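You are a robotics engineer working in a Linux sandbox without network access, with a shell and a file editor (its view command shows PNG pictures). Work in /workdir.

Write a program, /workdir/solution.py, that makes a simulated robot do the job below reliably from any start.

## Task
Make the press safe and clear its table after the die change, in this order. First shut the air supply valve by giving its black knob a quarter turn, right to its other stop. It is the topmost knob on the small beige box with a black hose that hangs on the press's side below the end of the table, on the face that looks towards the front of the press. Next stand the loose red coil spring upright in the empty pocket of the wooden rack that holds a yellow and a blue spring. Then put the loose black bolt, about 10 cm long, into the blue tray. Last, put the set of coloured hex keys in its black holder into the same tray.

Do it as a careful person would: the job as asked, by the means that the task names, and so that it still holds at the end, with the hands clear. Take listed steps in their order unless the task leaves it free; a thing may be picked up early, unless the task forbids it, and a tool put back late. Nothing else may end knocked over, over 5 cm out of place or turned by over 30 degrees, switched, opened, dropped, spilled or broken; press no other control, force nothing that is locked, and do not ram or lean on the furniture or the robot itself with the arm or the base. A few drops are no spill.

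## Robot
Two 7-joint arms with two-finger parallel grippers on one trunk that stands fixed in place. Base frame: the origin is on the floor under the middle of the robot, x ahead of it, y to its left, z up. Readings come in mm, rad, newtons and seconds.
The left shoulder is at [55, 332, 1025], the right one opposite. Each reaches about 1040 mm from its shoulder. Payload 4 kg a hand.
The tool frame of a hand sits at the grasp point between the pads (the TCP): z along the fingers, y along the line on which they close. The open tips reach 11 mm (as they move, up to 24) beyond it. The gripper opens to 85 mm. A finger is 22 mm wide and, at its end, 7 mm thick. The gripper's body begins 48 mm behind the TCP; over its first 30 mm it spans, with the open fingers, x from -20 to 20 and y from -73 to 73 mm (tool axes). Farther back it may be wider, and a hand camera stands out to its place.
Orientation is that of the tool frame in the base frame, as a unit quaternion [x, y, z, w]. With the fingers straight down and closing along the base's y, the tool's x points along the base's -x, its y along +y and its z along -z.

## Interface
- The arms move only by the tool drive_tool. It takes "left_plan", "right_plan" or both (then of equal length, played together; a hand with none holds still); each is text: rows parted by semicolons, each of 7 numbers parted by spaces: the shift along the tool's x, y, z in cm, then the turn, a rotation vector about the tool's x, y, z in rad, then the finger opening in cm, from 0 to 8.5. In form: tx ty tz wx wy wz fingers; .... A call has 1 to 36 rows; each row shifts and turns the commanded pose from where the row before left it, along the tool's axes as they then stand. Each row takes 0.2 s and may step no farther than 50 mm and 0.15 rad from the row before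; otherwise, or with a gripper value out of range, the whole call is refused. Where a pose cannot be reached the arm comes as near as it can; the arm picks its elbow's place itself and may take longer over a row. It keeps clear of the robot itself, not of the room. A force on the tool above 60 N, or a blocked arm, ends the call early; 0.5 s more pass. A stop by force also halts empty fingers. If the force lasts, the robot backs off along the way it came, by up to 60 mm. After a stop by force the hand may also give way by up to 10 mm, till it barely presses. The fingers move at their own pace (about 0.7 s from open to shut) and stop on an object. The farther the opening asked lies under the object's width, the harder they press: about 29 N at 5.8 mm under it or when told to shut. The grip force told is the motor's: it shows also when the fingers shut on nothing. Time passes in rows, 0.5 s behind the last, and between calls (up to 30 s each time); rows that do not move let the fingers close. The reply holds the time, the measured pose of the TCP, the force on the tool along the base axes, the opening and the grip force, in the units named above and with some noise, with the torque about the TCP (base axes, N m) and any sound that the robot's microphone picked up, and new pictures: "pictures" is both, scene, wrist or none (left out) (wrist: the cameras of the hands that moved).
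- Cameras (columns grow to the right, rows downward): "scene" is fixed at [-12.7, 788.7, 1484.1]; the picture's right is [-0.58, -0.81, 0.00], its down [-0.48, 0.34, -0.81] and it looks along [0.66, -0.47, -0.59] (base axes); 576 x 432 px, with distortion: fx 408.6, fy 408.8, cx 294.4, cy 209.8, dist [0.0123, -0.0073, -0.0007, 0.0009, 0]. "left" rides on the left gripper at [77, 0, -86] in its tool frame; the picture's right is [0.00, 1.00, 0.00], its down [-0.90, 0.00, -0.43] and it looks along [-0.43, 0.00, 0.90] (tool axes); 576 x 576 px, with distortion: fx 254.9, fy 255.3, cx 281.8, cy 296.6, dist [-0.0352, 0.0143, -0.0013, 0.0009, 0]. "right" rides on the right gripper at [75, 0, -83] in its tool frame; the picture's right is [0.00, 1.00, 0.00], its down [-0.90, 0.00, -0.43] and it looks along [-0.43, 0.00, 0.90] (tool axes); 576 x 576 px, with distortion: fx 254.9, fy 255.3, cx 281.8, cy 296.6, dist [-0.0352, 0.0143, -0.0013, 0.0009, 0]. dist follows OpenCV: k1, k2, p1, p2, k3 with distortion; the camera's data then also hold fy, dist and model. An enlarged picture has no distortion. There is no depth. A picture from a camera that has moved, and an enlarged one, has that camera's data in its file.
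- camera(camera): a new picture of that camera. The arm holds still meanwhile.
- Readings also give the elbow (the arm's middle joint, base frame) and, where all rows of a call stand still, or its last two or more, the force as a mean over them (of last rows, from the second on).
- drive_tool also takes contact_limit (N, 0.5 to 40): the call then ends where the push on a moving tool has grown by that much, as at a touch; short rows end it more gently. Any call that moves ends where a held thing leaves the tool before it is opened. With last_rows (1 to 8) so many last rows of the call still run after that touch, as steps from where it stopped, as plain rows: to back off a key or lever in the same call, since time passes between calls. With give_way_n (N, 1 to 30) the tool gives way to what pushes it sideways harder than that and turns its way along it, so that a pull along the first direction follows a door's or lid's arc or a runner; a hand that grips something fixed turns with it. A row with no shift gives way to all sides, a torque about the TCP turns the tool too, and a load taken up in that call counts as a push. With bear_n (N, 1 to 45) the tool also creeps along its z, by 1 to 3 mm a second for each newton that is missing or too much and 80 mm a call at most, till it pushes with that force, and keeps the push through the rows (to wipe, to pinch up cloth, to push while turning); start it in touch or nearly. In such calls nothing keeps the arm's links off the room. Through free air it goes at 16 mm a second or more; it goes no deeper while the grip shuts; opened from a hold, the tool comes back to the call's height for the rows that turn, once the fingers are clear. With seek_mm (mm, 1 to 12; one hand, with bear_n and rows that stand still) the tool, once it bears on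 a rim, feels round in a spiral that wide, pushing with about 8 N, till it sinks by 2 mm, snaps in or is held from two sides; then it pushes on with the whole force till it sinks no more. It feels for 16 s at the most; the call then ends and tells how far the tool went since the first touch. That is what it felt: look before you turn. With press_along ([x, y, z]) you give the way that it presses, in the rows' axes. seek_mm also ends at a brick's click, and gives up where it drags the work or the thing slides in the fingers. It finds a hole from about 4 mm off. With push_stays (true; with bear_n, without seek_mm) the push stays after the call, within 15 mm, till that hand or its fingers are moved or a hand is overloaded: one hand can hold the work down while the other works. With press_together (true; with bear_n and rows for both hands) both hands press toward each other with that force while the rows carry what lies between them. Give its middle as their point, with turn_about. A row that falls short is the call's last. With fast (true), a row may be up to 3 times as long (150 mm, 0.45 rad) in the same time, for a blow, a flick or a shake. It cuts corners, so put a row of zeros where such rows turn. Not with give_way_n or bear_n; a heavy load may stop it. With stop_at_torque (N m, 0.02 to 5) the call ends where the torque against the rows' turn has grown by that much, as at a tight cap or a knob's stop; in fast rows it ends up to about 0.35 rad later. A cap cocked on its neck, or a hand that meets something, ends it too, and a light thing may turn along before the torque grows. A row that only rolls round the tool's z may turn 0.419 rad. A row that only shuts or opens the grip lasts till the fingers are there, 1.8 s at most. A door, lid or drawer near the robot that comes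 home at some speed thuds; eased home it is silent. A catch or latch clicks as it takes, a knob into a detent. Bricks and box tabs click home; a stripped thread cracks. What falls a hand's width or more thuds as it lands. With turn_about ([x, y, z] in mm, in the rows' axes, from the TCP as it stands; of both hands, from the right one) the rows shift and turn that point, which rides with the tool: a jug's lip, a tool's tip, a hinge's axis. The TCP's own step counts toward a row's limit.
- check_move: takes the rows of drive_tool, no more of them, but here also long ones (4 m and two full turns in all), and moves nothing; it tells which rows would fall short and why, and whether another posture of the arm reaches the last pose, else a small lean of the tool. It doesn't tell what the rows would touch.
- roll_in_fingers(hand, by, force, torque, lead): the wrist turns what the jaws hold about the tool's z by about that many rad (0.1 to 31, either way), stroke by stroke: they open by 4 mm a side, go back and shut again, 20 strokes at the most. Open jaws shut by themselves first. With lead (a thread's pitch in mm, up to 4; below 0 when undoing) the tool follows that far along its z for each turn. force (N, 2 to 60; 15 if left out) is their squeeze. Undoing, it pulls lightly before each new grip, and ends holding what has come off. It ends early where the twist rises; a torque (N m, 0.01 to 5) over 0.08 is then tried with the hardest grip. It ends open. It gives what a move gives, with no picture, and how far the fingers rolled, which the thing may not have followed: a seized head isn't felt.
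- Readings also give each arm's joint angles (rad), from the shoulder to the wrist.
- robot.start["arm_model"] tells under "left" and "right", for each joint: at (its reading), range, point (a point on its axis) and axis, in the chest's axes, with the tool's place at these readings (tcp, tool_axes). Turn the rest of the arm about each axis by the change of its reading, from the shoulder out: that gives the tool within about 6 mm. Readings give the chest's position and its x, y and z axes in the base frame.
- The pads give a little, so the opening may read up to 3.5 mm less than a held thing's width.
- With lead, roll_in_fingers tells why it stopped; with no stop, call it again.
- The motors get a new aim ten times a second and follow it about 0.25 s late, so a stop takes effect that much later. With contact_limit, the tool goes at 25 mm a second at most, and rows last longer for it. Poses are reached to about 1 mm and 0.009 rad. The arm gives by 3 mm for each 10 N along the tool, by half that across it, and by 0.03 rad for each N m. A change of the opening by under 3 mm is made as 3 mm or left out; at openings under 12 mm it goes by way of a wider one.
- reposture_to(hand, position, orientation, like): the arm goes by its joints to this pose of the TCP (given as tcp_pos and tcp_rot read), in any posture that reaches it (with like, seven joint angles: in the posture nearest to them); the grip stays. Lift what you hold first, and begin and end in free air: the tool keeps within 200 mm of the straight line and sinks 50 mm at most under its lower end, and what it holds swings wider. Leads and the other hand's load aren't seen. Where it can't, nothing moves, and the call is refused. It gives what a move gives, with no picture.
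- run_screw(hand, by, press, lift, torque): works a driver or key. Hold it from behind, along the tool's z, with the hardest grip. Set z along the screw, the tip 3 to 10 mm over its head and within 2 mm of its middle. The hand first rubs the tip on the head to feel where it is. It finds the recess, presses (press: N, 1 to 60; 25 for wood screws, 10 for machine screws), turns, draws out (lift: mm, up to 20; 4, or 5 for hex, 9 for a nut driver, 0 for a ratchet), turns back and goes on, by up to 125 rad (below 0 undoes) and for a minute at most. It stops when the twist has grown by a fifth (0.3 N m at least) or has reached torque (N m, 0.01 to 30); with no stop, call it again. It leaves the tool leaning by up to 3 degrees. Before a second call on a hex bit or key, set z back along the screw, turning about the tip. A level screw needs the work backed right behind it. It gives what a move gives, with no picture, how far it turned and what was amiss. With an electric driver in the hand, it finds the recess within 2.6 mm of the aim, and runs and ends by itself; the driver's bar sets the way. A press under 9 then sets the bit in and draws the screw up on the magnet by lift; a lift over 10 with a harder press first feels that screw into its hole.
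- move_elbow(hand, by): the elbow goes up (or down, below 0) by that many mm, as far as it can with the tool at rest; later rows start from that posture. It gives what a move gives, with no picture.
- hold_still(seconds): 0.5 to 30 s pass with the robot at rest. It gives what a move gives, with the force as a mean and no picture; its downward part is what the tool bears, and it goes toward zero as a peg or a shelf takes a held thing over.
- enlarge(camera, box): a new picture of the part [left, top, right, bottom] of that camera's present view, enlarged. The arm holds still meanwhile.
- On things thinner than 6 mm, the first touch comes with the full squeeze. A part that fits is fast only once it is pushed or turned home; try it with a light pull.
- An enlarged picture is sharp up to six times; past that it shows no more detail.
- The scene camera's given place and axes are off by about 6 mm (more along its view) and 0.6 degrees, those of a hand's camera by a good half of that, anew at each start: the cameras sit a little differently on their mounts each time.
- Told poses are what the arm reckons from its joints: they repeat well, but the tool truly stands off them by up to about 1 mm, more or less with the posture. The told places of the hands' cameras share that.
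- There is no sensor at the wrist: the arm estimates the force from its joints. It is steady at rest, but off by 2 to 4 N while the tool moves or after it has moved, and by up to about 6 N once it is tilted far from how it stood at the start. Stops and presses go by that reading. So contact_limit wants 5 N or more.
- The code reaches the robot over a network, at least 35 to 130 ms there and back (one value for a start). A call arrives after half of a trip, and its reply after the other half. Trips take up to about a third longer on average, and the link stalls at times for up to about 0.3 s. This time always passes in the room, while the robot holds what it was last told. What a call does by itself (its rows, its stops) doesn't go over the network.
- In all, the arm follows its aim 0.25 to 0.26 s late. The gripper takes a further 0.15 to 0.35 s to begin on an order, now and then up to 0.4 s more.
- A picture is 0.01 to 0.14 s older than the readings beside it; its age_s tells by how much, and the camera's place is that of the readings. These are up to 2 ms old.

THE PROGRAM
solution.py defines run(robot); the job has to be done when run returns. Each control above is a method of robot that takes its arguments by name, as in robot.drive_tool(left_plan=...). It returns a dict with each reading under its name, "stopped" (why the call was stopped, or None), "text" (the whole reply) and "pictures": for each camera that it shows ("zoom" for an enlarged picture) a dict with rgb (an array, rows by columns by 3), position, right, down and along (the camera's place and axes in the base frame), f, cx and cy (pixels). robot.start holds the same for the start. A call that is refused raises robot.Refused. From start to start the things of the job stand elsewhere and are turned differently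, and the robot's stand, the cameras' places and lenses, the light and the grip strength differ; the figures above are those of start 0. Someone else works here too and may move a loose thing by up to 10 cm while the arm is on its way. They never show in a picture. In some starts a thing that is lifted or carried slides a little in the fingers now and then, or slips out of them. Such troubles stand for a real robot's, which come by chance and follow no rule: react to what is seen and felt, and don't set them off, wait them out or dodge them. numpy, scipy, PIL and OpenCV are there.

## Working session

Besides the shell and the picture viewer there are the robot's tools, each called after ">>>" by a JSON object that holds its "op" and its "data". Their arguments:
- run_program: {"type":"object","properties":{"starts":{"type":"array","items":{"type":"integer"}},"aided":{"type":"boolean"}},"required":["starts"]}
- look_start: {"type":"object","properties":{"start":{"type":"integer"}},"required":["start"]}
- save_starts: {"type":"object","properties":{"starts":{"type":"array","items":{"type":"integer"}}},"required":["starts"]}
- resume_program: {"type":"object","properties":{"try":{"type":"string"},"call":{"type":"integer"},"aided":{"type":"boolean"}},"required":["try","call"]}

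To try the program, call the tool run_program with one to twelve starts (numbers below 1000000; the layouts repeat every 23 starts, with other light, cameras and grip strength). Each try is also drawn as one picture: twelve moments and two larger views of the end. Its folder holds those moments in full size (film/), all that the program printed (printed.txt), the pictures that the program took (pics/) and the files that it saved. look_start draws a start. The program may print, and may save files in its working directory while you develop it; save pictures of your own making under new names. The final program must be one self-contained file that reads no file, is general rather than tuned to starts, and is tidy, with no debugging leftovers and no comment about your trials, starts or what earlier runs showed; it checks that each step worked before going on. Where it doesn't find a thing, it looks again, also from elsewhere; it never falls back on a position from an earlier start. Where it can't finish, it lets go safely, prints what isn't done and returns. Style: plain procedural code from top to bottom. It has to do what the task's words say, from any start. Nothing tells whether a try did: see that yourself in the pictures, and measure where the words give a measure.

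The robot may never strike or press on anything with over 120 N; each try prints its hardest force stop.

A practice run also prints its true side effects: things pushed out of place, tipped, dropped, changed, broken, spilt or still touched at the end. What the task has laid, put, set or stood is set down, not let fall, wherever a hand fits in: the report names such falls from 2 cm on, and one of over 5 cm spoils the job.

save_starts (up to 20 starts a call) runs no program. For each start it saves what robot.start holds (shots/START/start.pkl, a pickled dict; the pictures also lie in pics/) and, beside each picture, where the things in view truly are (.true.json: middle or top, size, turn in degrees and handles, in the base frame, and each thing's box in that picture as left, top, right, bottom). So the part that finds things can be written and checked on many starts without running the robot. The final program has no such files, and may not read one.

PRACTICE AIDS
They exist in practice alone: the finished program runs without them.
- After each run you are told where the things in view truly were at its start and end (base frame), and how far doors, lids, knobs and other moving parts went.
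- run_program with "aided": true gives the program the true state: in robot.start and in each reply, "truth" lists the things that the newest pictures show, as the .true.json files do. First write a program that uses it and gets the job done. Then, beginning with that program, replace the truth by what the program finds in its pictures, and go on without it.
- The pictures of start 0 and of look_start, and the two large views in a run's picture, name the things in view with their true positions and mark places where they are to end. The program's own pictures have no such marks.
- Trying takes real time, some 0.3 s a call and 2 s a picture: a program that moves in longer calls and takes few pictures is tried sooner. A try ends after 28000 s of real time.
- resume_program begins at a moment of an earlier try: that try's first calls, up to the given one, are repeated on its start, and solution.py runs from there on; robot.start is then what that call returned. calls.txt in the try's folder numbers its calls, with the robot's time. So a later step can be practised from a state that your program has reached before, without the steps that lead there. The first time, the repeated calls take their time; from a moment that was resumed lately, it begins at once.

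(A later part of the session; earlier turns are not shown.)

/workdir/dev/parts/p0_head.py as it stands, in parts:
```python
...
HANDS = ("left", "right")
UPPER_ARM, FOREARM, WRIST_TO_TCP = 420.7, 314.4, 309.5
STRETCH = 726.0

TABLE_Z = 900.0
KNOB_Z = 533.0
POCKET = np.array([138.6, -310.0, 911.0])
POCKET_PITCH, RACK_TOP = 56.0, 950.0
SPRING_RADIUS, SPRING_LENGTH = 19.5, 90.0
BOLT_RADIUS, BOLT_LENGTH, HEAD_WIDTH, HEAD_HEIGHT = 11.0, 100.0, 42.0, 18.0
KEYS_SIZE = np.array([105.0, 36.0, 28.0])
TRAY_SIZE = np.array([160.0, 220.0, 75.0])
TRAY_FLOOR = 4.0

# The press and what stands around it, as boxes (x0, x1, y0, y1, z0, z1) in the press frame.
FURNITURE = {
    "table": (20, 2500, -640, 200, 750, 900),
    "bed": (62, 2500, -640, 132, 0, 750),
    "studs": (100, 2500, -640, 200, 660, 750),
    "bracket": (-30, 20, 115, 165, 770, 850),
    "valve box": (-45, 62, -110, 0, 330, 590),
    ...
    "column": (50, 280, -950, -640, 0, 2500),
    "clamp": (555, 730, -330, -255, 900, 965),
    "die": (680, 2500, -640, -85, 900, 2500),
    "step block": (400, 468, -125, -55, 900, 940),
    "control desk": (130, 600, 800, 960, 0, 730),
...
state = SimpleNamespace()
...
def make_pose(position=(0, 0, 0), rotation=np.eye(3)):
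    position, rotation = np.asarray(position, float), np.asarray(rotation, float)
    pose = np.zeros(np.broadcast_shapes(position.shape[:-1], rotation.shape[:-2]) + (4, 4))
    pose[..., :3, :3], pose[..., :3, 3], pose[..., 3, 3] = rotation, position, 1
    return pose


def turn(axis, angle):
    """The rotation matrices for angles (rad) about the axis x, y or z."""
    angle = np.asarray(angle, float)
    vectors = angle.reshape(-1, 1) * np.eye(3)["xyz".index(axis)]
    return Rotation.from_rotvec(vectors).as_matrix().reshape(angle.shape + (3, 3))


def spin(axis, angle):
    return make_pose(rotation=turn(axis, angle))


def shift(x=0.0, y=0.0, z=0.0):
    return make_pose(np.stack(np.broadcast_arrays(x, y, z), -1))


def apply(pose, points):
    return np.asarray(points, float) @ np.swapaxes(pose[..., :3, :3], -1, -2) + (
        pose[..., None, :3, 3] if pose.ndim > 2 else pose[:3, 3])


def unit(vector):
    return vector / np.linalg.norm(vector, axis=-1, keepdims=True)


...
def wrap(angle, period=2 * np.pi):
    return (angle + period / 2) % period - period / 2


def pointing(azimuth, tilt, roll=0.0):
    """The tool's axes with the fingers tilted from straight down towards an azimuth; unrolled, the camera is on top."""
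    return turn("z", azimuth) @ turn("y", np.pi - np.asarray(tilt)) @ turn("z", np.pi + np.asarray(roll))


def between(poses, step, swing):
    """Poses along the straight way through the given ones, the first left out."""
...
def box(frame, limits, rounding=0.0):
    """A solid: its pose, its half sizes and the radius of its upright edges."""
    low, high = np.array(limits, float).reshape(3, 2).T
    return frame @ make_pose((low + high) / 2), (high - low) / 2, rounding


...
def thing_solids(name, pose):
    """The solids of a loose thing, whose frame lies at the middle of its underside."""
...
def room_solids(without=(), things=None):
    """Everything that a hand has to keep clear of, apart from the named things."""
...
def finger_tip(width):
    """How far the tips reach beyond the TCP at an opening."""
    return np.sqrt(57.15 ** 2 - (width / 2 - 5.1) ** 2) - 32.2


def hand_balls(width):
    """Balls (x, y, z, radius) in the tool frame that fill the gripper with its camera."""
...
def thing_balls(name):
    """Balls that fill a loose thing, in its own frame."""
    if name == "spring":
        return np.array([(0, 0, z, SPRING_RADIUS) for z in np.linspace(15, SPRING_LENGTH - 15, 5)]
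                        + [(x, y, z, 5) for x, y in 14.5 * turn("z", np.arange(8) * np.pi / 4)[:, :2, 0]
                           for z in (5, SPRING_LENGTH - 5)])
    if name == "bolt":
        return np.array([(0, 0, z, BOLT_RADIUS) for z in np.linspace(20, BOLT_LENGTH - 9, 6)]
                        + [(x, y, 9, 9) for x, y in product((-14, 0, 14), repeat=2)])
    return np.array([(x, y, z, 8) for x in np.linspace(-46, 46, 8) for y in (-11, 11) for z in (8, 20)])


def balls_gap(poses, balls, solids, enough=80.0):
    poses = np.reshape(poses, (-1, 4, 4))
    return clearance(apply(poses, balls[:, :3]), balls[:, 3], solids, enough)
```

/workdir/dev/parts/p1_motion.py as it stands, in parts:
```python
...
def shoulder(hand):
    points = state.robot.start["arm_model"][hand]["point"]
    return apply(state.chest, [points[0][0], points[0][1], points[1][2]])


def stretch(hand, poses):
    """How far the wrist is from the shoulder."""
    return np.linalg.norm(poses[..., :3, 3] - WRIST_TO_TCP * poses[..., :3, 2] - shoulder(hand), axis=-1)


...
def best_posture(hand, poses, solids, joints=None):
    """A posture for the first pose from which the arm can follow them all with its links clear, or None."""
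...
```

View /workdir/dev/t.png

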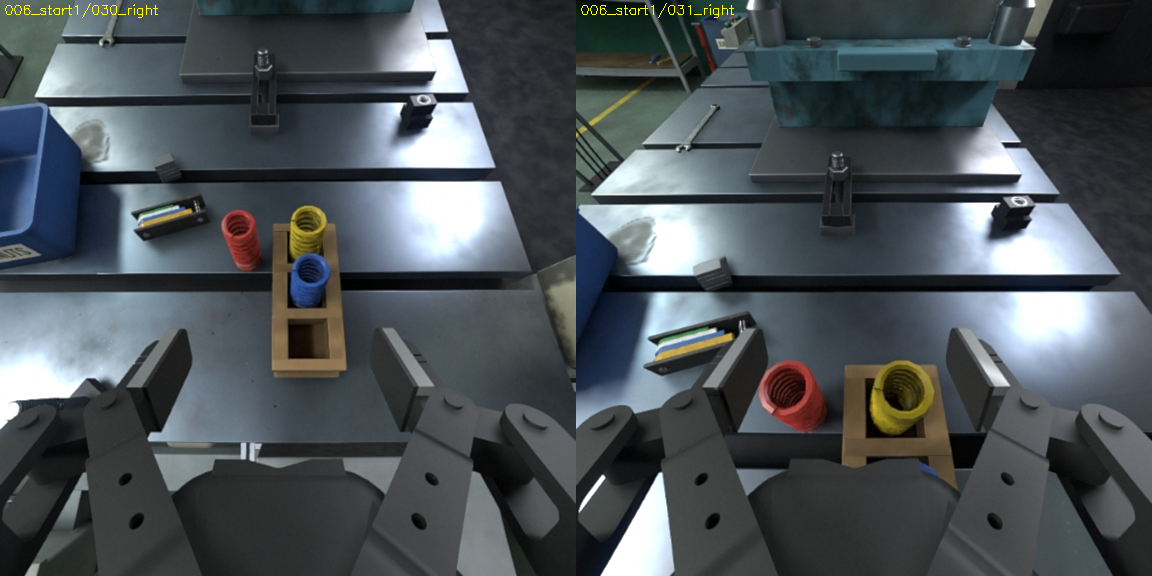

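```bash
cd /workdir/dev/parts; sed -i 's/^STRETCH = 726.0/STRETCH = 729.0/; s/POCKET_PITCH, RACK_TOP = 56.0, 950.0/POCKET_PITCH, RACK_TOP = 58.0, 945.0/; s/"clamp": (555, 730, -330, -255, 900, 965)/"clamp": (495, 700, -280, -220, 900, 975)/; s/"step block": (400, 468, -125, -55, 900, 940)/"step block": (402, 458, -116, -64, 900, 936)/; s/"die": (680, 2500/"die": (650, 2500/' p0_head.py
cat > p3_plan.py <<'E'
# ---------------------------------------------------------------- planning a pick and a place

def grid(*axes):
    return [values.ravel() for values in np.meshgrid(*axes, indexing="ij")]


def grips(name, pose):
    """Ways to take a thing: the tool's pose in the thing's frame before and after the fingers shut, and a cost."""
    pad = shift(z=12 - finger_tip(GRIP_WIDTH[name]))
    if name == "tray":
        side, along, tilt, roll = grid(np.arange(4), np.linspace(-1, 1, 7), np.radians(np.arange(-65, 66, 10)), (0, np.pi))
        out, run = np.where(side % 2, TRAY_SIZE[0], TRAY_SIZE[1]) / 2, np.where(side % 2, TRAY_SIZE[1], TRAY_SIZE[0]) / 2
        place = spin("z", side * np.pi / 2) @ shift(along * (run - 40), out - 5, TRAY_SIZE[2] - 5)
        tools = place @ make_pose(rotation=pointing(0, tilt, roll)) @ pad
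        return tools, tools, np.abs(along) + np.abs(tilt)
    if name == "keys":
        end, along, skew, tilt, roll = grid((0, np.pi), (-34, -17, 0, 17), np.radians(np.arange(-40, 41, 10)),
                                            np.radians(np.arange(0, 66, 5)), (0, np.pi))
        place = spin("z", end) @ shift(along, 0, 4 + 12 * np.cos(tilt) + 11 * np.sin(tilt))
        return (place @ make_pose(rotation=pointing(skew, tilt, roll)) @ pad,
                place @ make_pose(rotation=pointing(0, tilt, roll)) @ pad,
                6 * skew ** 2 + np.abs(along) / 30 + 0.5 * tilt)
    length = SPRING_LENGTH if name == "spring" else BOLT_LENGTH
    azimuth, tilt = grid(np.radians(np.arange(0, 360, 10)), np.radians(np.arange(10, 71, 5)))
    tools = make_pose((0, 0, length - 20), pointing(azimuth, tilt)) @ pad
    return tools, tools, 0.5 * np.abs(tilt - 0.5)


def approach(tools):
    """The way back from a grip: between straight up and back along the fingers."""
    return unit((0, 0, 1) - tools[..., :3, 2])


def backed(tools, length):
    return make_pose(approach(tools) * length) @ tools


def tool_cost(hand, tools, widths, solids):
    """How awkward and how tight each tool pose is, with its way in; infinite where it is out of reach or touches."""
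    cost = np.full(len(tools), np.inf)
    reach = stretch(hand, tools)
    outward = unit((tools[:, :3, 3] - shoulder(hand)) * (1, 1, 0))
    facing = np.sum(outward * (tools[:, :3, 2] + tools[:, :3, 0]), 1)
    rows = np.flatnonzero((reach < STRETCH) & (reach > 330) & (facing > -0.6))
    gaps = np.full(len(tools), 20.0)
    for width, back in [(width, 0) for width in widths] + [(widths[0], back) for back in (15, 35, 60, 90)]:
        gaps[rows] = np.minimum(gaps[rows], balls_gap(backed(tools[rows], back), hand_balls(width), solids, 20.0))
        rows = rows[gaps[rows] > 3]
    cost[rows] = (12 / gaps + np.maximum(reach - 690, 0) / 30 + 0.7 * (1.4 - facing))[rows]
    return cost


def carry_way(name, hand, pick, place, grip, solids):
    """The lowest clear way for the tool from a pick to a place, or None."""
    if name == "tray":
        return [pick, shift(z=2) @ pick, shift(z=2) @ place]
    load = thing_balls(name)
    load[:, :3] = apply(np.linalg.inv(grip), load[:, :3])
    balls = np.vstack([hand_balls(GRIP_WIDTH[name]), load])
    for rise in range(25, 170, 15):
        way = [pick, shift(z=rise) @ pick, shift(z=pick[2, 3] + rise - place[2, 3]) @ place]
        if stretch(hand, np.array(way)).max() > STRETCH + 3:
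            return None
        if balls_gap(between(way[1:], 12, 0.1), balls, solids, 20.0).min() > 14:
            return way
    return None


def plan_move(name, goals, goal_cost, things, hands=HANDS, grip_filter=None):
    """The best way to take a thing from where it is to one of the goal poses, or None."""
    pose, width = things[name], GRIP_WIDTH[name]
    before, after, grip_cost = grips(name, pose)
    others = room_solids((name, "table"), things)
    best = None
    for hand in hands:
        picks = pose @ before
        cost = grip_cost + tool_cost(hand, picks, (OPEN_WIDTH[name],), others + thing_solids(name, pose))
        cost[balls_gap(picks, hand_balls(width), [box(state.press, FURNITURE["table"])]) < 2] = np.inf
        seen = set()
        for index in np.argsort(cost):
            if not np.isfinite(cost[index]) or len(seen) > 24 or best and cost[index] + 1 > best.cost:
                break
            kind = tuple(np.round(picks[index, 2, :3], 2)) + ((tuple(after[index].round(2).ravel()),) if name in ("keys", "tray") else ())
            if kind in seen:
                continue
            seen.add(kind)
            places = goals @ after[index]
            total = cost[index] + goal_cost + tool_cost(hand, places, (width + RELEASE, width), others)
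            for choice in np.argsort(total)[:3]:
                if not np.isfinite(total[choice]) or best and total[choice] >= best.cost:
                    break
                way = carry_way(name, hand, picks[index], places[choice], after[index], others)
                if way is None:
                    continue
                poses = [backed(picks[index], HOVER), *way, places[choice], backed(places[choice], 90)]
                joints = best_posture(hand, poses, room_solids((name,), things))
                if joints is not None:
                    best = SimpleNamespace(hand=hand, before=before[index], after=after[index], goal=goals[choice],
                                           joints=joints, cost=total[choice], rise=way[1][2, 3] - way[0][2, 3])
                    break
    return best


def pocket_goals():
    yaw = np.radians(np.arange(0, 360, 5))
    return state.press @ make_pose(POCKET, turn("z", yaw)), np.zeros(len(yaw))


def tray_goals(name, things):
    """Poses in which a thing rests on the tray's floor, clear of its walls and of what is in it, and their costs."""
    x, y, yaw = grid(np.arange(-48, 49, 12), np.arange(-75, 76, 15), np.radians(np.arange(0, 360, 10)))
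    goals = things["tray"] @ make_pose(np.column_stack([x, y, 0 * x + TRAY_FLOOR]), turn("z", yaw))
    solids = thing_solids("tray", things["tray"])[:4]
    solids += [solid for other in ("bolt", "keys") if other != name for solid in thing_solids(other, things[other])]
    gaps = balls_gap(goals, thing_balls(name), solids, 25.0)
    cost = 20 / np.maximum(gaps, 1)
    if name == "bolt":
        cost += (75 - np.abs(y)) / 10 + (48 - np.abs(x)) / 60
    return goals[gaps > 8], cost[gaps > 8]


E
python3 - <<'E'
s=open('p0_head.py').read()
s=s.replace('TRAY_FLOOR = 4.0\n','''TRAY_FLOOR = 4.0
GRIP_WIDTH = {"spring": 39.0, "bolt": 22.0, "keys": 36.0, "tray": 8.0}
OPEN_WIDTH = {"spring": 68.0, "bolt": 56.0, "keys": 85.0, "tray": 40.0}
RELEASE = 16.0
HOVER = 130.0
''')
open('p0_head.py','w').write(s)
E
cd ..; cat > off.py <<'E'
import sys,pickle,time,types
sys.path.insert(0,'/workdir/dev')
import common
def build(*parts):
    ns={}
    src=''.join(open(f'/workdir/dev/parts/{p}.py').read() for p in parts)
    exec(compile(src,'sol','exec'),ns); return ns
def setup(ns,s):
    d,T=common.load(s); ns['begin'](types.SimpleNamespace(start=d)); st=ns['state']
    st.press=ns['truth_press'](T.values()); st.things=ns['truth_things'](T.values()); return d,T
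E
cat > t4.py <<'E'
from off import *
ns=build('p0_head','p1_motion','p3_plan','dbg'); globals().update(ns)
def desc(name,p,things):
    if p is None: return 'NONE'
    pk=things[name]@p.before; pl=p.goal@p.after
    rad=lambda T:np.degrees(wrap(np.arctan2(T[1,2],T[0,2])-np.arctan2(*(T[:2,3]-shoulder(p.hand)[:2])[::-1])))
    g=np.linalg.inv(things['tray'])@p.goal
    return f"{p.hand[0]} c{p.cost:.1f} tilt{np.degrees(np.arccos(-pk[2,2])):.0f} az{rad(pk):.0f}/{rad(pl):.0f} up{pk[2,0]:.1f} str{stretch(p.hand,pk):.0f}/{stretch(p.hand,pl):.0f} rise{p.rise:.0f}"+(f" at{g[:2,3].round()}" if name!='spring' else '')
for s in range(23):
    setup(ns,s); t=time.time(); th=state.things
    p=plan_move('spring',*pocket_goals(),th); print(s,'spring',desc('spring',p,th),round(time.time()-t,1)); t=time.time()
    th['spring']=state.press@make_pose(POCKET)
    p=plan_move('bolt',*tray_goals('bolt',th),th); print('   bolt',desc('bolt',p,th),round(time.time()-t,1)); t=time.time()
    if p: th['bolt']=p.goal
    p=plan_move('keys',*tray_goals('keys',th),th); 
    b,a,c=grips('keys',th['keys']); o=[]
    for h in HANDS:
        cc=c+tool_cost(h,th['keys']@b,(85,),room_solids(('table',),th)); i=np.argmin(cc); T=th['keys']@b[i]
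        if np.isfinite(cc[i]): o.append(f"{h[0]} c{cc[i]:.1f} tilt{np.degrees(np.arccos(-T[2,2])):.0f} skew{np.degrees(np.arcsin(b[i][0,1])):.0f}")
    print('   keys',desc('keys',p,th),round(time.time()-t,1),'| picks:',o)
E
python3 t4.py
```

```text
0 spring l c1.7 tilt35 az5/36 up0.6 str640/682 rise130 0.5
   bolt l c4.7 tilt45 az28/-28 up0.7 str344/605 rise100 at[-24.  60.] 3.6
   keys NONE 0.4 | picks: ['l c5.2 tilt65 skew30']
1 spring r c1.9 tilt50 az-44/2 up0.8 str686/488 rise130 0.2
   bolt l c5.0 tilt50 az-2/17 up0.8 str542/681 rise100 at[-24. -60.] 1.0
   keys NONE 0.2 | picks: ['l c7.0 tilt65 skew40', 'r c7.4 tilt65 skew40']
2 spring r c1.5 tilt30 az1/1 up0.5 str568/597 rise70 0.4
   bolt l c4.9 tilt45 az-1/5 up0.7 str605/690 rise100 at[-24.  60.] 1.1
   keys NONE 0.2 | picks: ['r c6.8 tilt65 skew30']
3 spring r c1.5 tilt30 az3/2 up0.5 str543/552 rise70 0.1
   bolt l c5.0 tilt45 az-2/22 up0.7 str579/680 rise100 at[-24.  60.] 1.7
   keys NONE 0.8 | picks: ['l c2.7 tilt65 skew-10', 'r c1.3 tilt40 skew-10']
4 spring r c1.5 tilt30 az-1/2 up0.5 str562/593 rise70 0.5
   bolt r c4.8 tilt45 az-3/-23 up0.7 str518/691 rise100 at[-24.  60.] 1.5
   keys NONE 1.2 | picks: ['l c1.3 tilt60 skew0', 'r c1.2 tilt40 skew0']
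5 spring l c1.8 tilt30 az3/26 up0.5 str581/686 rise70 0.2
   bolt l c4.8 tilt30 az4/-11 up0.5 str512/639 rise100 at[ 24. -60.] 1.6
   keys NONE 0.2 | picks: ['l c7.0 tilt60 skew-40']
6 spring r c1.5 tilt40 az-14/1 up0.6 str674/543 rise130 0.2
   bolt r c5.5 tilt55 az1/9 up0.8 str562/691 rise100 at[-24. -60.] 0.7
   keys NONE 0.1 | picks: []
7 spring l c1.8 tilt30 az0/26 up0.5 str620/686 rise115 0.2
   bolt l c4.6 tilt40 az-1/11 up0.6 str374/683 rise100 at[ 24. -60.] 2.0
   keys l c5.4 tilt25 az57/17 up0.4 str665/686 rise100 at[ 0. 15.] 1.4 | picks: ['l c1.5 tilt15 skew-10', 'r c2.1 tilt55 skew-10']
8 spring r c1.5 tilt30 az3/2 up0.5 str616/594 rise70 0.4
   bolt l c5.6 tilt55 az1/10 up0.8 str511/688 rise100 at[24. 60.] 0.6
   keys NONE 0.2 | picks: []
9 spring r c1.5 tilt30 az5/1 up0.5 str491/558 rise70 0.3
   bolt r c4.8 tilt45 az-4/23 up0.7 str507/686 rise100 at[-24. -60.] 1.5
   keys NONE 0.8 | picks: ['l c6.0 tilt65 skew-40', 'r c0.9 tilt20 skew0']
10 spring l c1.8 tilt30 az2/26 up0.5 str640/686 rise115 0.2
   bolt l c4.8 tilt30 az3/-15 up0.5 str471/688 rise100 at[ 24. -60.] 1.8
   keys l c4.8 tilt25 az51/0 up0.4 str601/671 rise100 at[-0. 15.] 1.6 | picks: ['l c1.1 tilt0 skew0', 'r c1.1 tilt55 skew0']
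11 spring r c1.5 tilt30 az-5/1 up0.5 str580/643 rise70 0.2
   bolt r c5.0 tilt45 az4/-3 up0.7 str573/686 rise100 at[24. 60.] 1.3
   keys NONE 0.5 | picks: ['l c7.7 tilt60 skew-40', 'r c2.7 tilt40 skew-20']
12 spring l c1.8 tilt30 az3/26 up0.5 str585/686 rise70 0.2
   bolt l c4.6 tilt35 az2/-4 up0.6 str396/661 rise100 at[-24.  60.] 2.1
   keys l c4.5 tilt25 az7/-9 up0.4 str648/668 rise100 at[ -0. -15.] 1.1 | picks: ['l c0.9 tilt20 skew0', 'r c3.3 tilt65 skew-20']
13 spring r c1.5 tilt30 az4/1 up0.5 str596/597 rise70 0.2
   bolt r c5.9 tilt55 az2/-5 up0.8 str473/701 rise100 at[-24.  60.] 0.7
   keys NONE 0.5 | picks: ['r c1.2 tilt55 skew0']
14 spring r c1.5 tilt40 az-3/0 up0.6 str669/548 rise115 0.1
   bolt r c5.3 tilt60 az-2/6 up0.9 str508/684 rise100 at[-24. -60.] 0.9
   keys NONE 0.2 | picks: ['r c5.4 tilt55 skew30']
15 spring r c1.5 tilt30 az-3/1 up0.5 str554/597 rise70 0.3
   bolt r c5.1 tilt50 az-0/24 up0.8 str577/687 rise100 at[24. 60.] 1.4
   keys NONE 0.8 | picks: ['l c5.2 tilt55 skew30', 'r c3.8 tilt40 skew30']
16 spring r c1.5 tilt30 az4/0 up0.5 str554/604 rise70 0.2
   bolt r c5.1 tilt50 az-2/-4 up0.8 str530/693 rise100 at[-24. -60.] 0.7
   keys NONE 0.2 | picks: ['r c3.9 tilt60 skew20']
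17 spring r c1.8 tilt45 az-31/2 up0.7 str666/513 rise130 0.3
   bolt r c4.6 tilt45 az-4/-14 up0.7 str547/668 rise100 at[ 24. -60.] 1.6
   keys NONE 0.9 | picks: ['l c5.5 tilt65 skew30', 'r c1.2 tilt15 skew0']
18 spring l c1.8 tilt30 az-1/26 up0.5 str521/686 rise70 0.2
   bolt l c4.6 tilt40 az-3/-8 up0.6 str497/665 rise100 at[-24.  60.] 1.6
   keys l c5.5 tilt35 az74/-32 up0.6 str686/675 rise100 at[  0. -30.] 1.3 | picks: ['l c1.8 tilt30 skew-10', 'r c4.1 tilt65 skew-20']
19 spring l c1.8 tilt30 az2/26 up0.5 str484/686 rise70 0.2
   bolt l c4.9 tilt40 az5/-47 up0.6 str493/686 rise100 at[24. 60.] 2.1
   keys l c4.9 tilt35 az1/30 up0.6 str693/660 rise100 at[  0. -15.] 1.0 | picks: ['l c1.1 tilt40 skew-10']
20 spring r c1.5 tilt30 az-4/1 up0.5 str499/558 rise70 0.2
   bolt r c5.4 tilt55 az-4/10 up0.8 str437/689 rise100 at[24. 60.] 0.8
   keys NONE 0.6 | picks: ['l c4.1 tilt65 skew10', 'r c2.2 tilt60 skew10']
21 spring l c1.7 tilt30 az5/39 up0.5 str488/670 rise70 0.2
   bolt l c4.5 tilt30 az5/-6 up0.5 str451/599 rise100 at[-24.  60.] 2.0
   keys l c4.8 tilt30 az1/-26 up0.5 str557/683 rise115 at[-12. -30.] 1.0 | picks: ['l c0.9 tilt15 skew0', 'r c4.1 tilt65 skew20']
22 spring r c1.5 tilt35 az-17/1 up0.6 str656/530 rise130 0.3
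   bolt r c4.7 tilt45 az1/18 up0.7 str508/690 rise100 at[-24.  60.] 1.7
   keys NONE 0.2 | picks: []
```

```bash
cd /workdir/dev/parts; python3 - <<'E'
s=open('p3_plan.py').read()
a=s.index('def plan_move'); b=s.index('def pocket_goals')
s=s[:a]+'''def pick_costs(name, hand, before, things):
    """The cost of each grip on a thing where it lies."""
    picks, pose = things[name] @ before, things[name]
    cost = tool_cost(hand, picks, (OPEN_WIDTH[name],), room_solids((name, "table"), things) + thing_solids(name, pose))
    rows = np.flatnonzero(np.isfinite(cost))
    table = [box(state.press, FURNITURE["table"])]
    cost[rows[balls_gap(picks[rows], hand_balls(GRIP_WIDTH[name]), table) < 2]] = np.inf
    return cost


def plan_move(name, goals, goal_cost, things, skew=0.0):
    """The best way to take a thing from where it is to one of the goal poses, or None."""
    width, others, best = GRIP_WIDTH[name], room_solids((name, "table"), things), None
    if not len(goals):
        return None
    before, after, grip_cost, kinds = grips(name, things[name], skew)
    for hand in HANDS:
        picks, cost = things[name] @ before, grip_cost + pick_costs(name, hand, before, things)
        order = np.argsort(cost)[:np.isfinite(cost).sum()]
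        for index in order[np.sort(np.unique(kinds[order], return_index=True)[1])][:30]:
            if best and cost[index] + goal_cost.min() + 0.6 > best.cost:
                break
            places = goals @ after[index]
            total = cost[index] + goal_cost + tool_cost(hand, places, (width + RELEASE, width), others)
            for choice in np.argsort(total)[:3]:
                if not np.isfinite(total[choice]) or best and total[choice] >= best.cost - 0.1:
                    break
                way = carry_way(name, hand, picks[index], places[choice], after[index], others)
                if way is None:
                    continue
                poses = [backed(picks[index], HOVER), *way, places[choice], backed(places[choice], 90)]
                joints = best_posture(hand, poses, room_solids((name,), things))
                if joints is not None:
                    best = SimpleNamespace(hand=hand, before=before[index], after=after[index], goal=goals[choice],
                                           joints=joints, cost=total[choice])
                    break
    return best


'''+s[b:]
s=s.replace('''def grips(name, pose):
    """Ways to take a thing: the tool's pose in the thing's frame before and after the fingers shut, and a cost."""''','''def grips(name, pose, skew=0.0):
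    """Ways to take a thing: the tool's pose in the thing's frame before and after the fingers shut, a cost, and a
    number that is the same for grips that hold it alike. The shutting fingers may turn the keys by up to skew."""''')
s=s.replace("return tools, tools, np.abs(along) + np.abs(tilt)","return tools, tools, 0.5 * np.abs(along) + np.abs(tilt), np.arange(len(tools))")
s=s.replace('''        end, along, skew, tilt, roll = grid((0, np.pi), (-34, -17, 0, 17), np.radians(np.arange(-40, 41, 10)),
                                            np.radians(np.arange(0, 66, 5)), (0, np.pi))''','''        end, along, askew, tilt, roll = grid((0, np.pi), (-32, -16, 0, 16), np.radians(np.arange(-skew, skew + 1, 10)),
                                             np.radians(np.arange(0, 66, 5)), (0, np.pi))''')
s=s.replace("pointing(skew, tilt, roll)","pointing(askew, tilt, roll)").replace("6 * skew ** 2 + np.abs(along) / 30 + 0.5 * tilt)","6 * askew ** 2 + np.abs(along) / 30 + 0.5 * tilt, 100 * along + 10 * tilt + 10 * roll)")
s=s.replace("return tools, tools, 0.5 * np.abs(tilt - 0.5)","return tools, tools, 0.5 * np.abs(tilt - 0.5), tilt")
s=s.replace("return [pick, shift(z=2) @ pick, shift(z=2) @ place]","return [pick, shift(z=1) @ pick, shift(z=1) @ place]")
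s=s.replace('''        cost += (75 - np.abs(y)) / 10 + (48 - np.abs(x)) / 60
    return goals[gaps > 8], cost[gaps > 8]
''','''        cost += (75 - np.abs(y)) / 10 + (48 - np.abs(x)) / 60
    rows = np.flatnonzero(gaps > 7)
    return goals[rows], cost[rows]


def staging_goals(things):
    """Free places on the table, clear of its slots and of the tray's way, where a hand can take the keys steeply."""
    x, y, yaw = grid(np.arange(90, 340, 30), np.arange(-220, -70, 30), np.radians(np.arange(0, 360, 15)))
    goals = state.press @ make_pose(np.column_stack([x, y, 0 * x + TABLE_Z]), turn("z", yaw))
    slots = [box(state.press, (x - 5, x + 5, -640, 200, 800, 1000)) for x in (15, *SLOTS)]
    gaps = balls_gap(goals, thing_balls("keys"), room_solids(("keys", "table"), things) + slots, 50.0)
    far = np.min([np.linalg.norm((goals[:, :3, 3] - shoulder(hand))[:, :2], axis=1) for hand in HANDS], 0)
    return goals[gaps > 12], (40 / np.maximum(gaps, 1) + np.maximum(far - 680, 0) / 30)[gaps > 12]


def plan_tray_pull(things):
    """A move of the tray towards the robot after which a hand can set the keys down in it, or None."""
    tray, inside = things["tray"], [name for name in things if name != "tray" and in_tray(name, things)]
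    solids = room_solids(("tray", "table", *inside), things)
    for pull, side in product((80, 140, 200, 250, 300), (0, -0.25)):
        move = make_pose(state.press[:3, :3] @ (pull * unit(np.array([-1, side, 0]))))
        moved = {name: move @ pose if name in ("tray", *inside) else pose for name, pose in things.items()}
        if apply(np.linalg.inv(state.press), moved["tray"][:3, 3])[0] < FURNITURE["table"][0] + 100:
            break
        if balls_gap(between([tray, moved["tray"]], 20, 1), thing_balls("tray"), solids)[1:].min() < 4:
            continue
        onward = plan_move("keys", *tray_goals("keys", moved), moved, 10)
        if onward and onward.cost < EASY:
            plan = plan_move("tray", moved["tray"][None], np.zeros(1), things)
            if plan:
                return plan
    return None


def plan_nudge(things):
    """A push on one end of the keys that swings them round till a hand can take them: the hand, its poses, a posture."""
    keys, balls = things["keys"], hand_balls(0)
    others = room_solids(("keys", "table"), things)
    before, _, grip_cost, _ = grips("keys", keys, 20)
    best, least = None, np.inf
    for end, side, angle in product((1, -1), (1, -1), np.radians((30, 50, 70))):
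        pivot = keys @ shift(-25 * end)
        swings = pivot @ spin("z", np.linspace(0, angle, 6) * end * side) @ np.linalg.inv(pivot)
        if balls_gap(swings[1:] @ keys, thing_balls("keys"), others).min() < 1:
            continue
        after = {**things, "keys": swings[-1] @ keys}
        gain = min((grip_cost + pick_costs("keys", hand, before, after)).min() for hand in HANDS)
        spots = (swings @ keys @ shift(38 * end, -side * KEYS_SIZE[1] / 2))[:, :3, 3]
        pushes = side * (swings @ keys)[:, :3, 1]
        for hand, aside, tilt in product(HANDS, (0, -0.25, 0.25, -0.5, 0.5), np.radians((20, 35, 45, 52, 60))):
            out = spots[-1] - shoulder(hand)
            rotation = pointing(np.arctan2(out[1], out[0]) + aside, tilt)
            centres = balls[:, :3] @ rotation.T
            centres[:, 2] += (height := 3 - (centres[:, 2] - balls[:, 3]).min())
            low = centres[:, 2] < KEYS_SIZE[2]
            front = centres[low][np.argmax(pushes @ centres[low].T + balls[low, 3], axis=1)] * (1, 1, 0) + 4 * pushes
            way = make_pose(np.vstack([spots[0] - front[0] - 16 * pushes[0], spots - front]) + (0, 0, height), rotation)
            if min(gain, 20) + angle >= least or stretch(hand, way).max() > STRETCH:
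                continue
            cost = min(gain, 20) + angle + tool_cost(hand, way[:1], (0,), others + thing_solids("keys", keys))[0]
            cost += 12 / max(balls_gap(way, balls, others, 20.0).min() - 3, 0.01)
            if cost < least:
                joints = best_posture(hand, [backed(way[0], HOVER), *way, backed(way[-1], 90)], others)
                if joints is not None:
                    best, least = SimpleNamespace(hand=hand, way=way, joints=joints, cost=cost), cost
    return best


def in_tray(name, things):
    """Whether the middle of a thing lies within the tray's walls and below its rim."""
    middle = apply(np.linalg.inv(things["tray"]) @ things[name], thing_balls(name)[:, :3].mean(0))
    return bool(np.all(np.abs(middle) < (TRAY_SIZE[0] / 2 - 12, TRAY_SIZE[1] / 2 - 12, TRAY_SIZE[2])))
''')
open('p3_plan.py','w').write(s)
s=open('p0_head.py').read()
s=s.replace('HOVER = 130.0\n','HOVER = 130.0\nEASY = 7.5\n').replace('KNOB_Z = 533.0\n','SLOTS = (229.0, 419.0, 609.0)\nKNOB_Z = 533.0\n')
s=s.replace('''    return np.array([(x, y, z, 8) for x in np.linspace(-46''','''    if name == "tray":
        x, y = TRAY_SIZE[:2] / 2 - 10
        rim = [(a, b) for a in np.linspace(-x, x, 9) for b in np.linspace(-y, y, 12) if abs(a) == x or abs(b) == y]
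        return np.array([(a, b, z, r) for a, b in rim for z, r in ((25, 5), (65, 10))])
    return np.array([(x, y, z, 8) for x in np.linspace(-46''')
open('p0_head.py','w').write(s)
s=open('p3_plan.py').read()
s=s.replace('''    width, others, best = GRIP_WIDTH[name], room_solids((name, "table"), things), None
''','''    riders = [other for other in things if name == "tray" != other and in_tray(other, things)]
    width, others, best = GRIP_WIDTH[name], room_solids((name, "table", *riders), things), None
''')
open('p3_plan.py','w').write(s)
E
cd ..; cat > t4.py <<'E'
from off import *
ns=build('p0_head','p1_motion','p3_plan','dbg'); globals().update(ns)
def desc(name,p,things):
    if p is None: return 'NONE'
    pk=things[name]@p.before; pl=p.goal@p.after
    rad=lambda T:np.degrees(wrap(np.arctan2(T[1,2],T[0,2])-np.arctan2(*(T[:2,3]-shoulder(p.hand)[:2])[::-1])))
    g=np.linalg.inv(things['tray'])@p.goal
    return f"{p.hand[0]} c{p.cost:.1f} tilt{np.degrees(np.arccos(-pk[2,2])):.0f} az{rad(pk):.0f}/{rad(pl):.0f} sk{np.degrees(np.arcsin(p.before[0,1])):.0f} up{pk[2,0]:.1f} str{stretch(p.hand,pk):.0f}/{stretch(p.hand,pl):.0f}"+(f" at{g[:2,3].round()}" if name!='spring' else '')
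for s in map(int,sys.argv[1:]):
    setup(ns,s); t=time.time(); th=state.things
    th['spring']=state.press@make_pose(POCKET)
    p=plan_move('bolt',*tray_goals('bolt',th),th); th['bolt']=p.goal; print(s,'bolt',desc('bolt',p,th))
    for it in range(5):
        t=time.time()
        p=plan_move('keys',*tray_goals('keys',th),th,10)
        if p and p.cost<EASY: print('   keys',desc('keys',p,th),round(time.time()-t,1)); break
        p=plan_tray_pull(th)
        if p:
            print('   pull',desc('tray',p,th),round(time.time()-t,1)); M=p.goal@np.linalg.inv(th['tray']); th['tray']=p.goal; th['bolt']=M@th['bolt']; continue
        p=plan_move('keys',*staging_goals(th),th,30)
        if p:
            print('   stage',desc('keys',p,th),round(time.time()-t,1)); th['keys']=p.goal; continue
        p=plan_nudge(th)
        print('   nudge',p and (p.hand,round(p.cost,1),np.degrees(np.arccos(-p.way[0][2,2])).round(),apply(np.linalg.inv(state.press),p.way[[0,-1],:3,3]).round().tolist()),round(time.time()-t,1)); break
E
(python3 t4.py $(seq 0 11) > o1.txt &  python3 t4.py $(seq 12 22) > o2.txt; wait); cat o1.txt o2.txt
```

```text
0 bolt l c4.7 tilt45 az-28/-28 sk-70 up0.7 str605/605 at[-24.  60.]
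   stage l c6.9 tilt65 az48/5 sk30 up0.9 str699/335 at[310. 158.] 0.7
   keys l c4.5 tilt15 az5/-2 sk0 up0.3 str607/641 at[  0. -30.] 1.2
1 bolt l c5.0 tilt45 az7/7 sk-90 up0.7 str693/693 at[-24. -60.]
   stage l c8.5 tilt65 az-14/-54 sk30 up0.9 str728/688 at[ 200. -311.] 0.5
   stage l c3.3 tilt45 az-43/-36 sk10 up0.7 str691/689 at[ 230. -316.] 7.6
   stage l c3.0 tilt45 az-36/-36 sk0 up0.7 str689/689 at[ 230. -316.] 8.7
   stage l c3.0 tilt45 az-36/-36 sk0 up0.7 str689/689 at[ 230. -316.] 8.3
   stage l c3.0 tilt45 az-36/-36 sk0 up0.7 str689/689 at[ 230. -316.] 7.7
2 bolt l c4.9 tilt45 az5/5 sk30 up0.7 str690/690 at[-24.  60.]
   stage r c9.4 tilt65 az-42/12 sk30 up0.9 str729/378 at[-275. -217.] 0.5
   pull r c2.5 tilt55 az3/2 sk0 up0.8 str693/617 at[-77.  23.] 1.6
   keys r c5.5 tilt35 az2/-3 sk-10 up0.6 str528/703 at[  0. -30.] 0.6
3 bolt l c5.0 tilt45 az22/22 sk0 up0.7 str680/680 at[-24.  60.]
   pull r c2.2 tilt45 az-12/-12 sk0 up0.7 str688/612 at[-79. -14.] 2.5
   keys r c7.5 tilt40 az-29/-17 sk10 up-0.6 str696/663 at[  0. -30.] 0.8
4 bolt r c4.8 tilt45 az-23/-23 sk-30 up0.7 str691/691 at[-24.  60.]
   pull r c2.6 tilt45 az-9/-12 sk-90 up0.7 str691/564 at[ 12. 139.] 5.1
   keys r c5.5 tilt30 az-36/-25 sk-10 up0.5 str694/701 at[-12. -30.] 1.0
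5 bolt l c4.8 tilt30 az-11/-11 sk-50 up0.5 str639/639 at[ 24. -60.]
   nudge ('left', np.float64(3.9), np.float64(52.0), [[310.0, -226.0, 926.0], [374.0, -270.0, 926.0]]) 4.0
6 bolt r c5.5 tilt55 az9/9 sk30 up0.8 str691/691 at[-24. -60.]
   nudge ('right', np.float64(21.9), np.float64(45.0), [[297.0, -155.0, 927.0], [348.0, -168.0, 927.0]]) 1.4
7 bolt l c4.6 tilt35 az13/13 sk-60 up0.6 str676/676 at[-24. -60.]
   keys l c5.2 tilt25 az57/7 sk-10 up0.4 str665/680 at[ 0. 15.] 1.1
8 bolt l c5.6 tilt55 az10/10 sk-80 up0.8 str688/688 at[24. 60.]
   nudge ('right', np.float64(21.9), np.float64(45.0), [[290.0, -187.0, 927.0], [340.0, -197.0, 927.0]]) 2.4
9 bolt r c4.8 tilt45 az23/23 sk90 up0.7 str686/686 at[-24. -60.]
   pull r c4.0 tilt35 az31/27 sk90 up0.6 str707/578 at[-107.  -90.] 2.6
   keys r c6.3 tilt35 az16/-21 sk0 up0.6 str620/692 at[12. 30.] 0.9
10 bolt l c4.8 tilt30 az-15/-15 sk10 up0.5 str688/688 at[ 24. -60.]
   keys l c4.8 tilt25 az51/0 sk0 up0.4 str601/671 at[-0. 15.] 1.6
11 bolt r c5.0 tilt45 az-3/-3 sk-20 up0.7 str686/686 at[24. 60.]
   stage r c6.0 tilt40 az56/70 sk-20 up0.6 str699/681 at[149. 256.] 0.9
   pull l c2.4 tilt55 az10/12 sk0 up0.8 str679/552 at[139.  15.] 3.0
   keys r c5.2 tilt35 az70/-31 sk0 up0.6 str686/685 at[  0. -30.] 1.0
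12 bolt l c4.6 tilt30 az-4/-4 sk50 up0.5 str688/688 at[-24.  60.]
   keys l c4.5 tilt20 az7/1 sk0 up0.3 str675/694 at[ -0. -15.] 0.8
13 bolt l c6.0 tilt60 az2/2 sk-40 up0.9 str688/688 at[24. 60.]
   stage r c2.9 tilt55 az11/-3 sk0 up0.8 str676/433 at[-344.  185.] 5.6
   pull l c4.4 tilt65 az8/16 sk-90 up0.9 str718/584 at[-100.  173.] 7.0
   keys r c5.3 tilt35 az-13/-5 sk10 up0.6 str549/695 at[ 12. -30.] 1.2
14 bolt r c5.3 tilt60 az6/6 sk80 up0.9 str684/684 at[-24. -60.]
   stage r c7.1 tilt55 az-2/-2 sk30 up0.8 str718/430 at[-291. -219.] 1.0
   pull l c4.8 tilt65 az26/29 sk0 up0.9 str715/594 at[-138.   22.] 3.9
   keys r c5.1 tilt35 az-2/-2 sk0 up0.6 str526/689 at[ 0. 30.] 1.0
15 bolt r c5.1 tilt50 az24/24 sk-50 up0.8 str687/687 at[24. 60.]
   stage r c5.6 tilt40 az59/-3 sk30 up0.6 str696/502 at[188. 254.] 0.8
   pull l c2.5 tilt55 az16/19 sk0 up0.8 str682/558 at[140.   2.] 4.4
   keys r c4.7 tilt35 az-3/-25 sk0 up0.6 str528/663 at[  0. -30.] 1.3
16 bolt r c5.1 tilt50 az-4/-4 sk50 up0.8 str693/693 at[-24. -60.]
   stage r c5.8 tilt65 az-21/-2 sk10 up0.9 str721/381 at[  19. -363.] 1.3
   pull r c6.0 tilt45 az23/22 sk90 up0.7 str707/516 at[ -94. -177.] 5.8
   keys r c6.2 tilt35 az-2/-25 sk0 up0.6 str542/687 at[12. 30.] 1.2
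17 bolt r c4.6 tilt40 az-14/-14 sk-90 up0.6 str692/692 at[ 24. -60.]
   stage r c3.3 tilt15 az57/-8 sk0 up0.3 str678/643 at[ 244. -204.] 3.7
   stage r c3.0 tilt10 az-7/-7 sk0 up0.2 str670/670 at[ 244. -204.] 7.8
   stage r c3.0 tilt10 az-7/-7 sk0 up0.2 str670/670 at[ 244. -204.] 7.7
   stage r c3.0 tilt10 az-7/-7 sk0 up0.2 str670/670 at[ 244. -204.] 7.8
   stage r c3.0 tilt10 az-7/-7 sk0 up0.2 str670/670 at[ 244. -204.] 8.5
18 bolt l c4.6 tilt35 az-8/-8 sk-60 up0.6 str691/691 at[-24.  60.]
   keys l c5.5 tilt30 az74/-13 sk-10 up0.5 str690/680 at[  0. -15.] 0.9
19 bolt l c4.9 tilt30 az36/36 sk-80 up0.5 str658/658 at[-24.  60.]
   keys l c4.9 tilt35 az1/31 sk-10 up0.6 str693/669 at[  0. -30.] 0.8
20 bolt r c5.5 tilt50 az3/3 sk-40 up0.8 str699/699 at[-24.  60.]
   stage r c3.7 tilt60 az-46/1 sk10 up0.9 str691/362 at[-241.  350.] 3.7
   pull r c3.9 tilt65 az-13/-20 sk-90 up0.9 str701/492 at[ 35. 248.] 7.9
   keys r c5.7 tilt30 az1/-32 sk0 up0.5 str506/671 at[-12. -30.] 1.9
21 bolt l c4.5 tilt30 az-6/-6 sk0 up0.5 str599/599 at[-24.  60.]
   keys l c4.8 tilt30 az1/-26 sk0 up0.5 str557/683 at[-12. -30.] 0.8
22 bolt r c4.7 tilt45 az18/18 sk-30 up0.7 str690/690 at[-24.  60.]
   nudge ('right', np.float64(6.2), np.float64(45.0), [[346.0, -214.0, 927.0], [406.0, -266.0, 927.0]]) 2.5
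```

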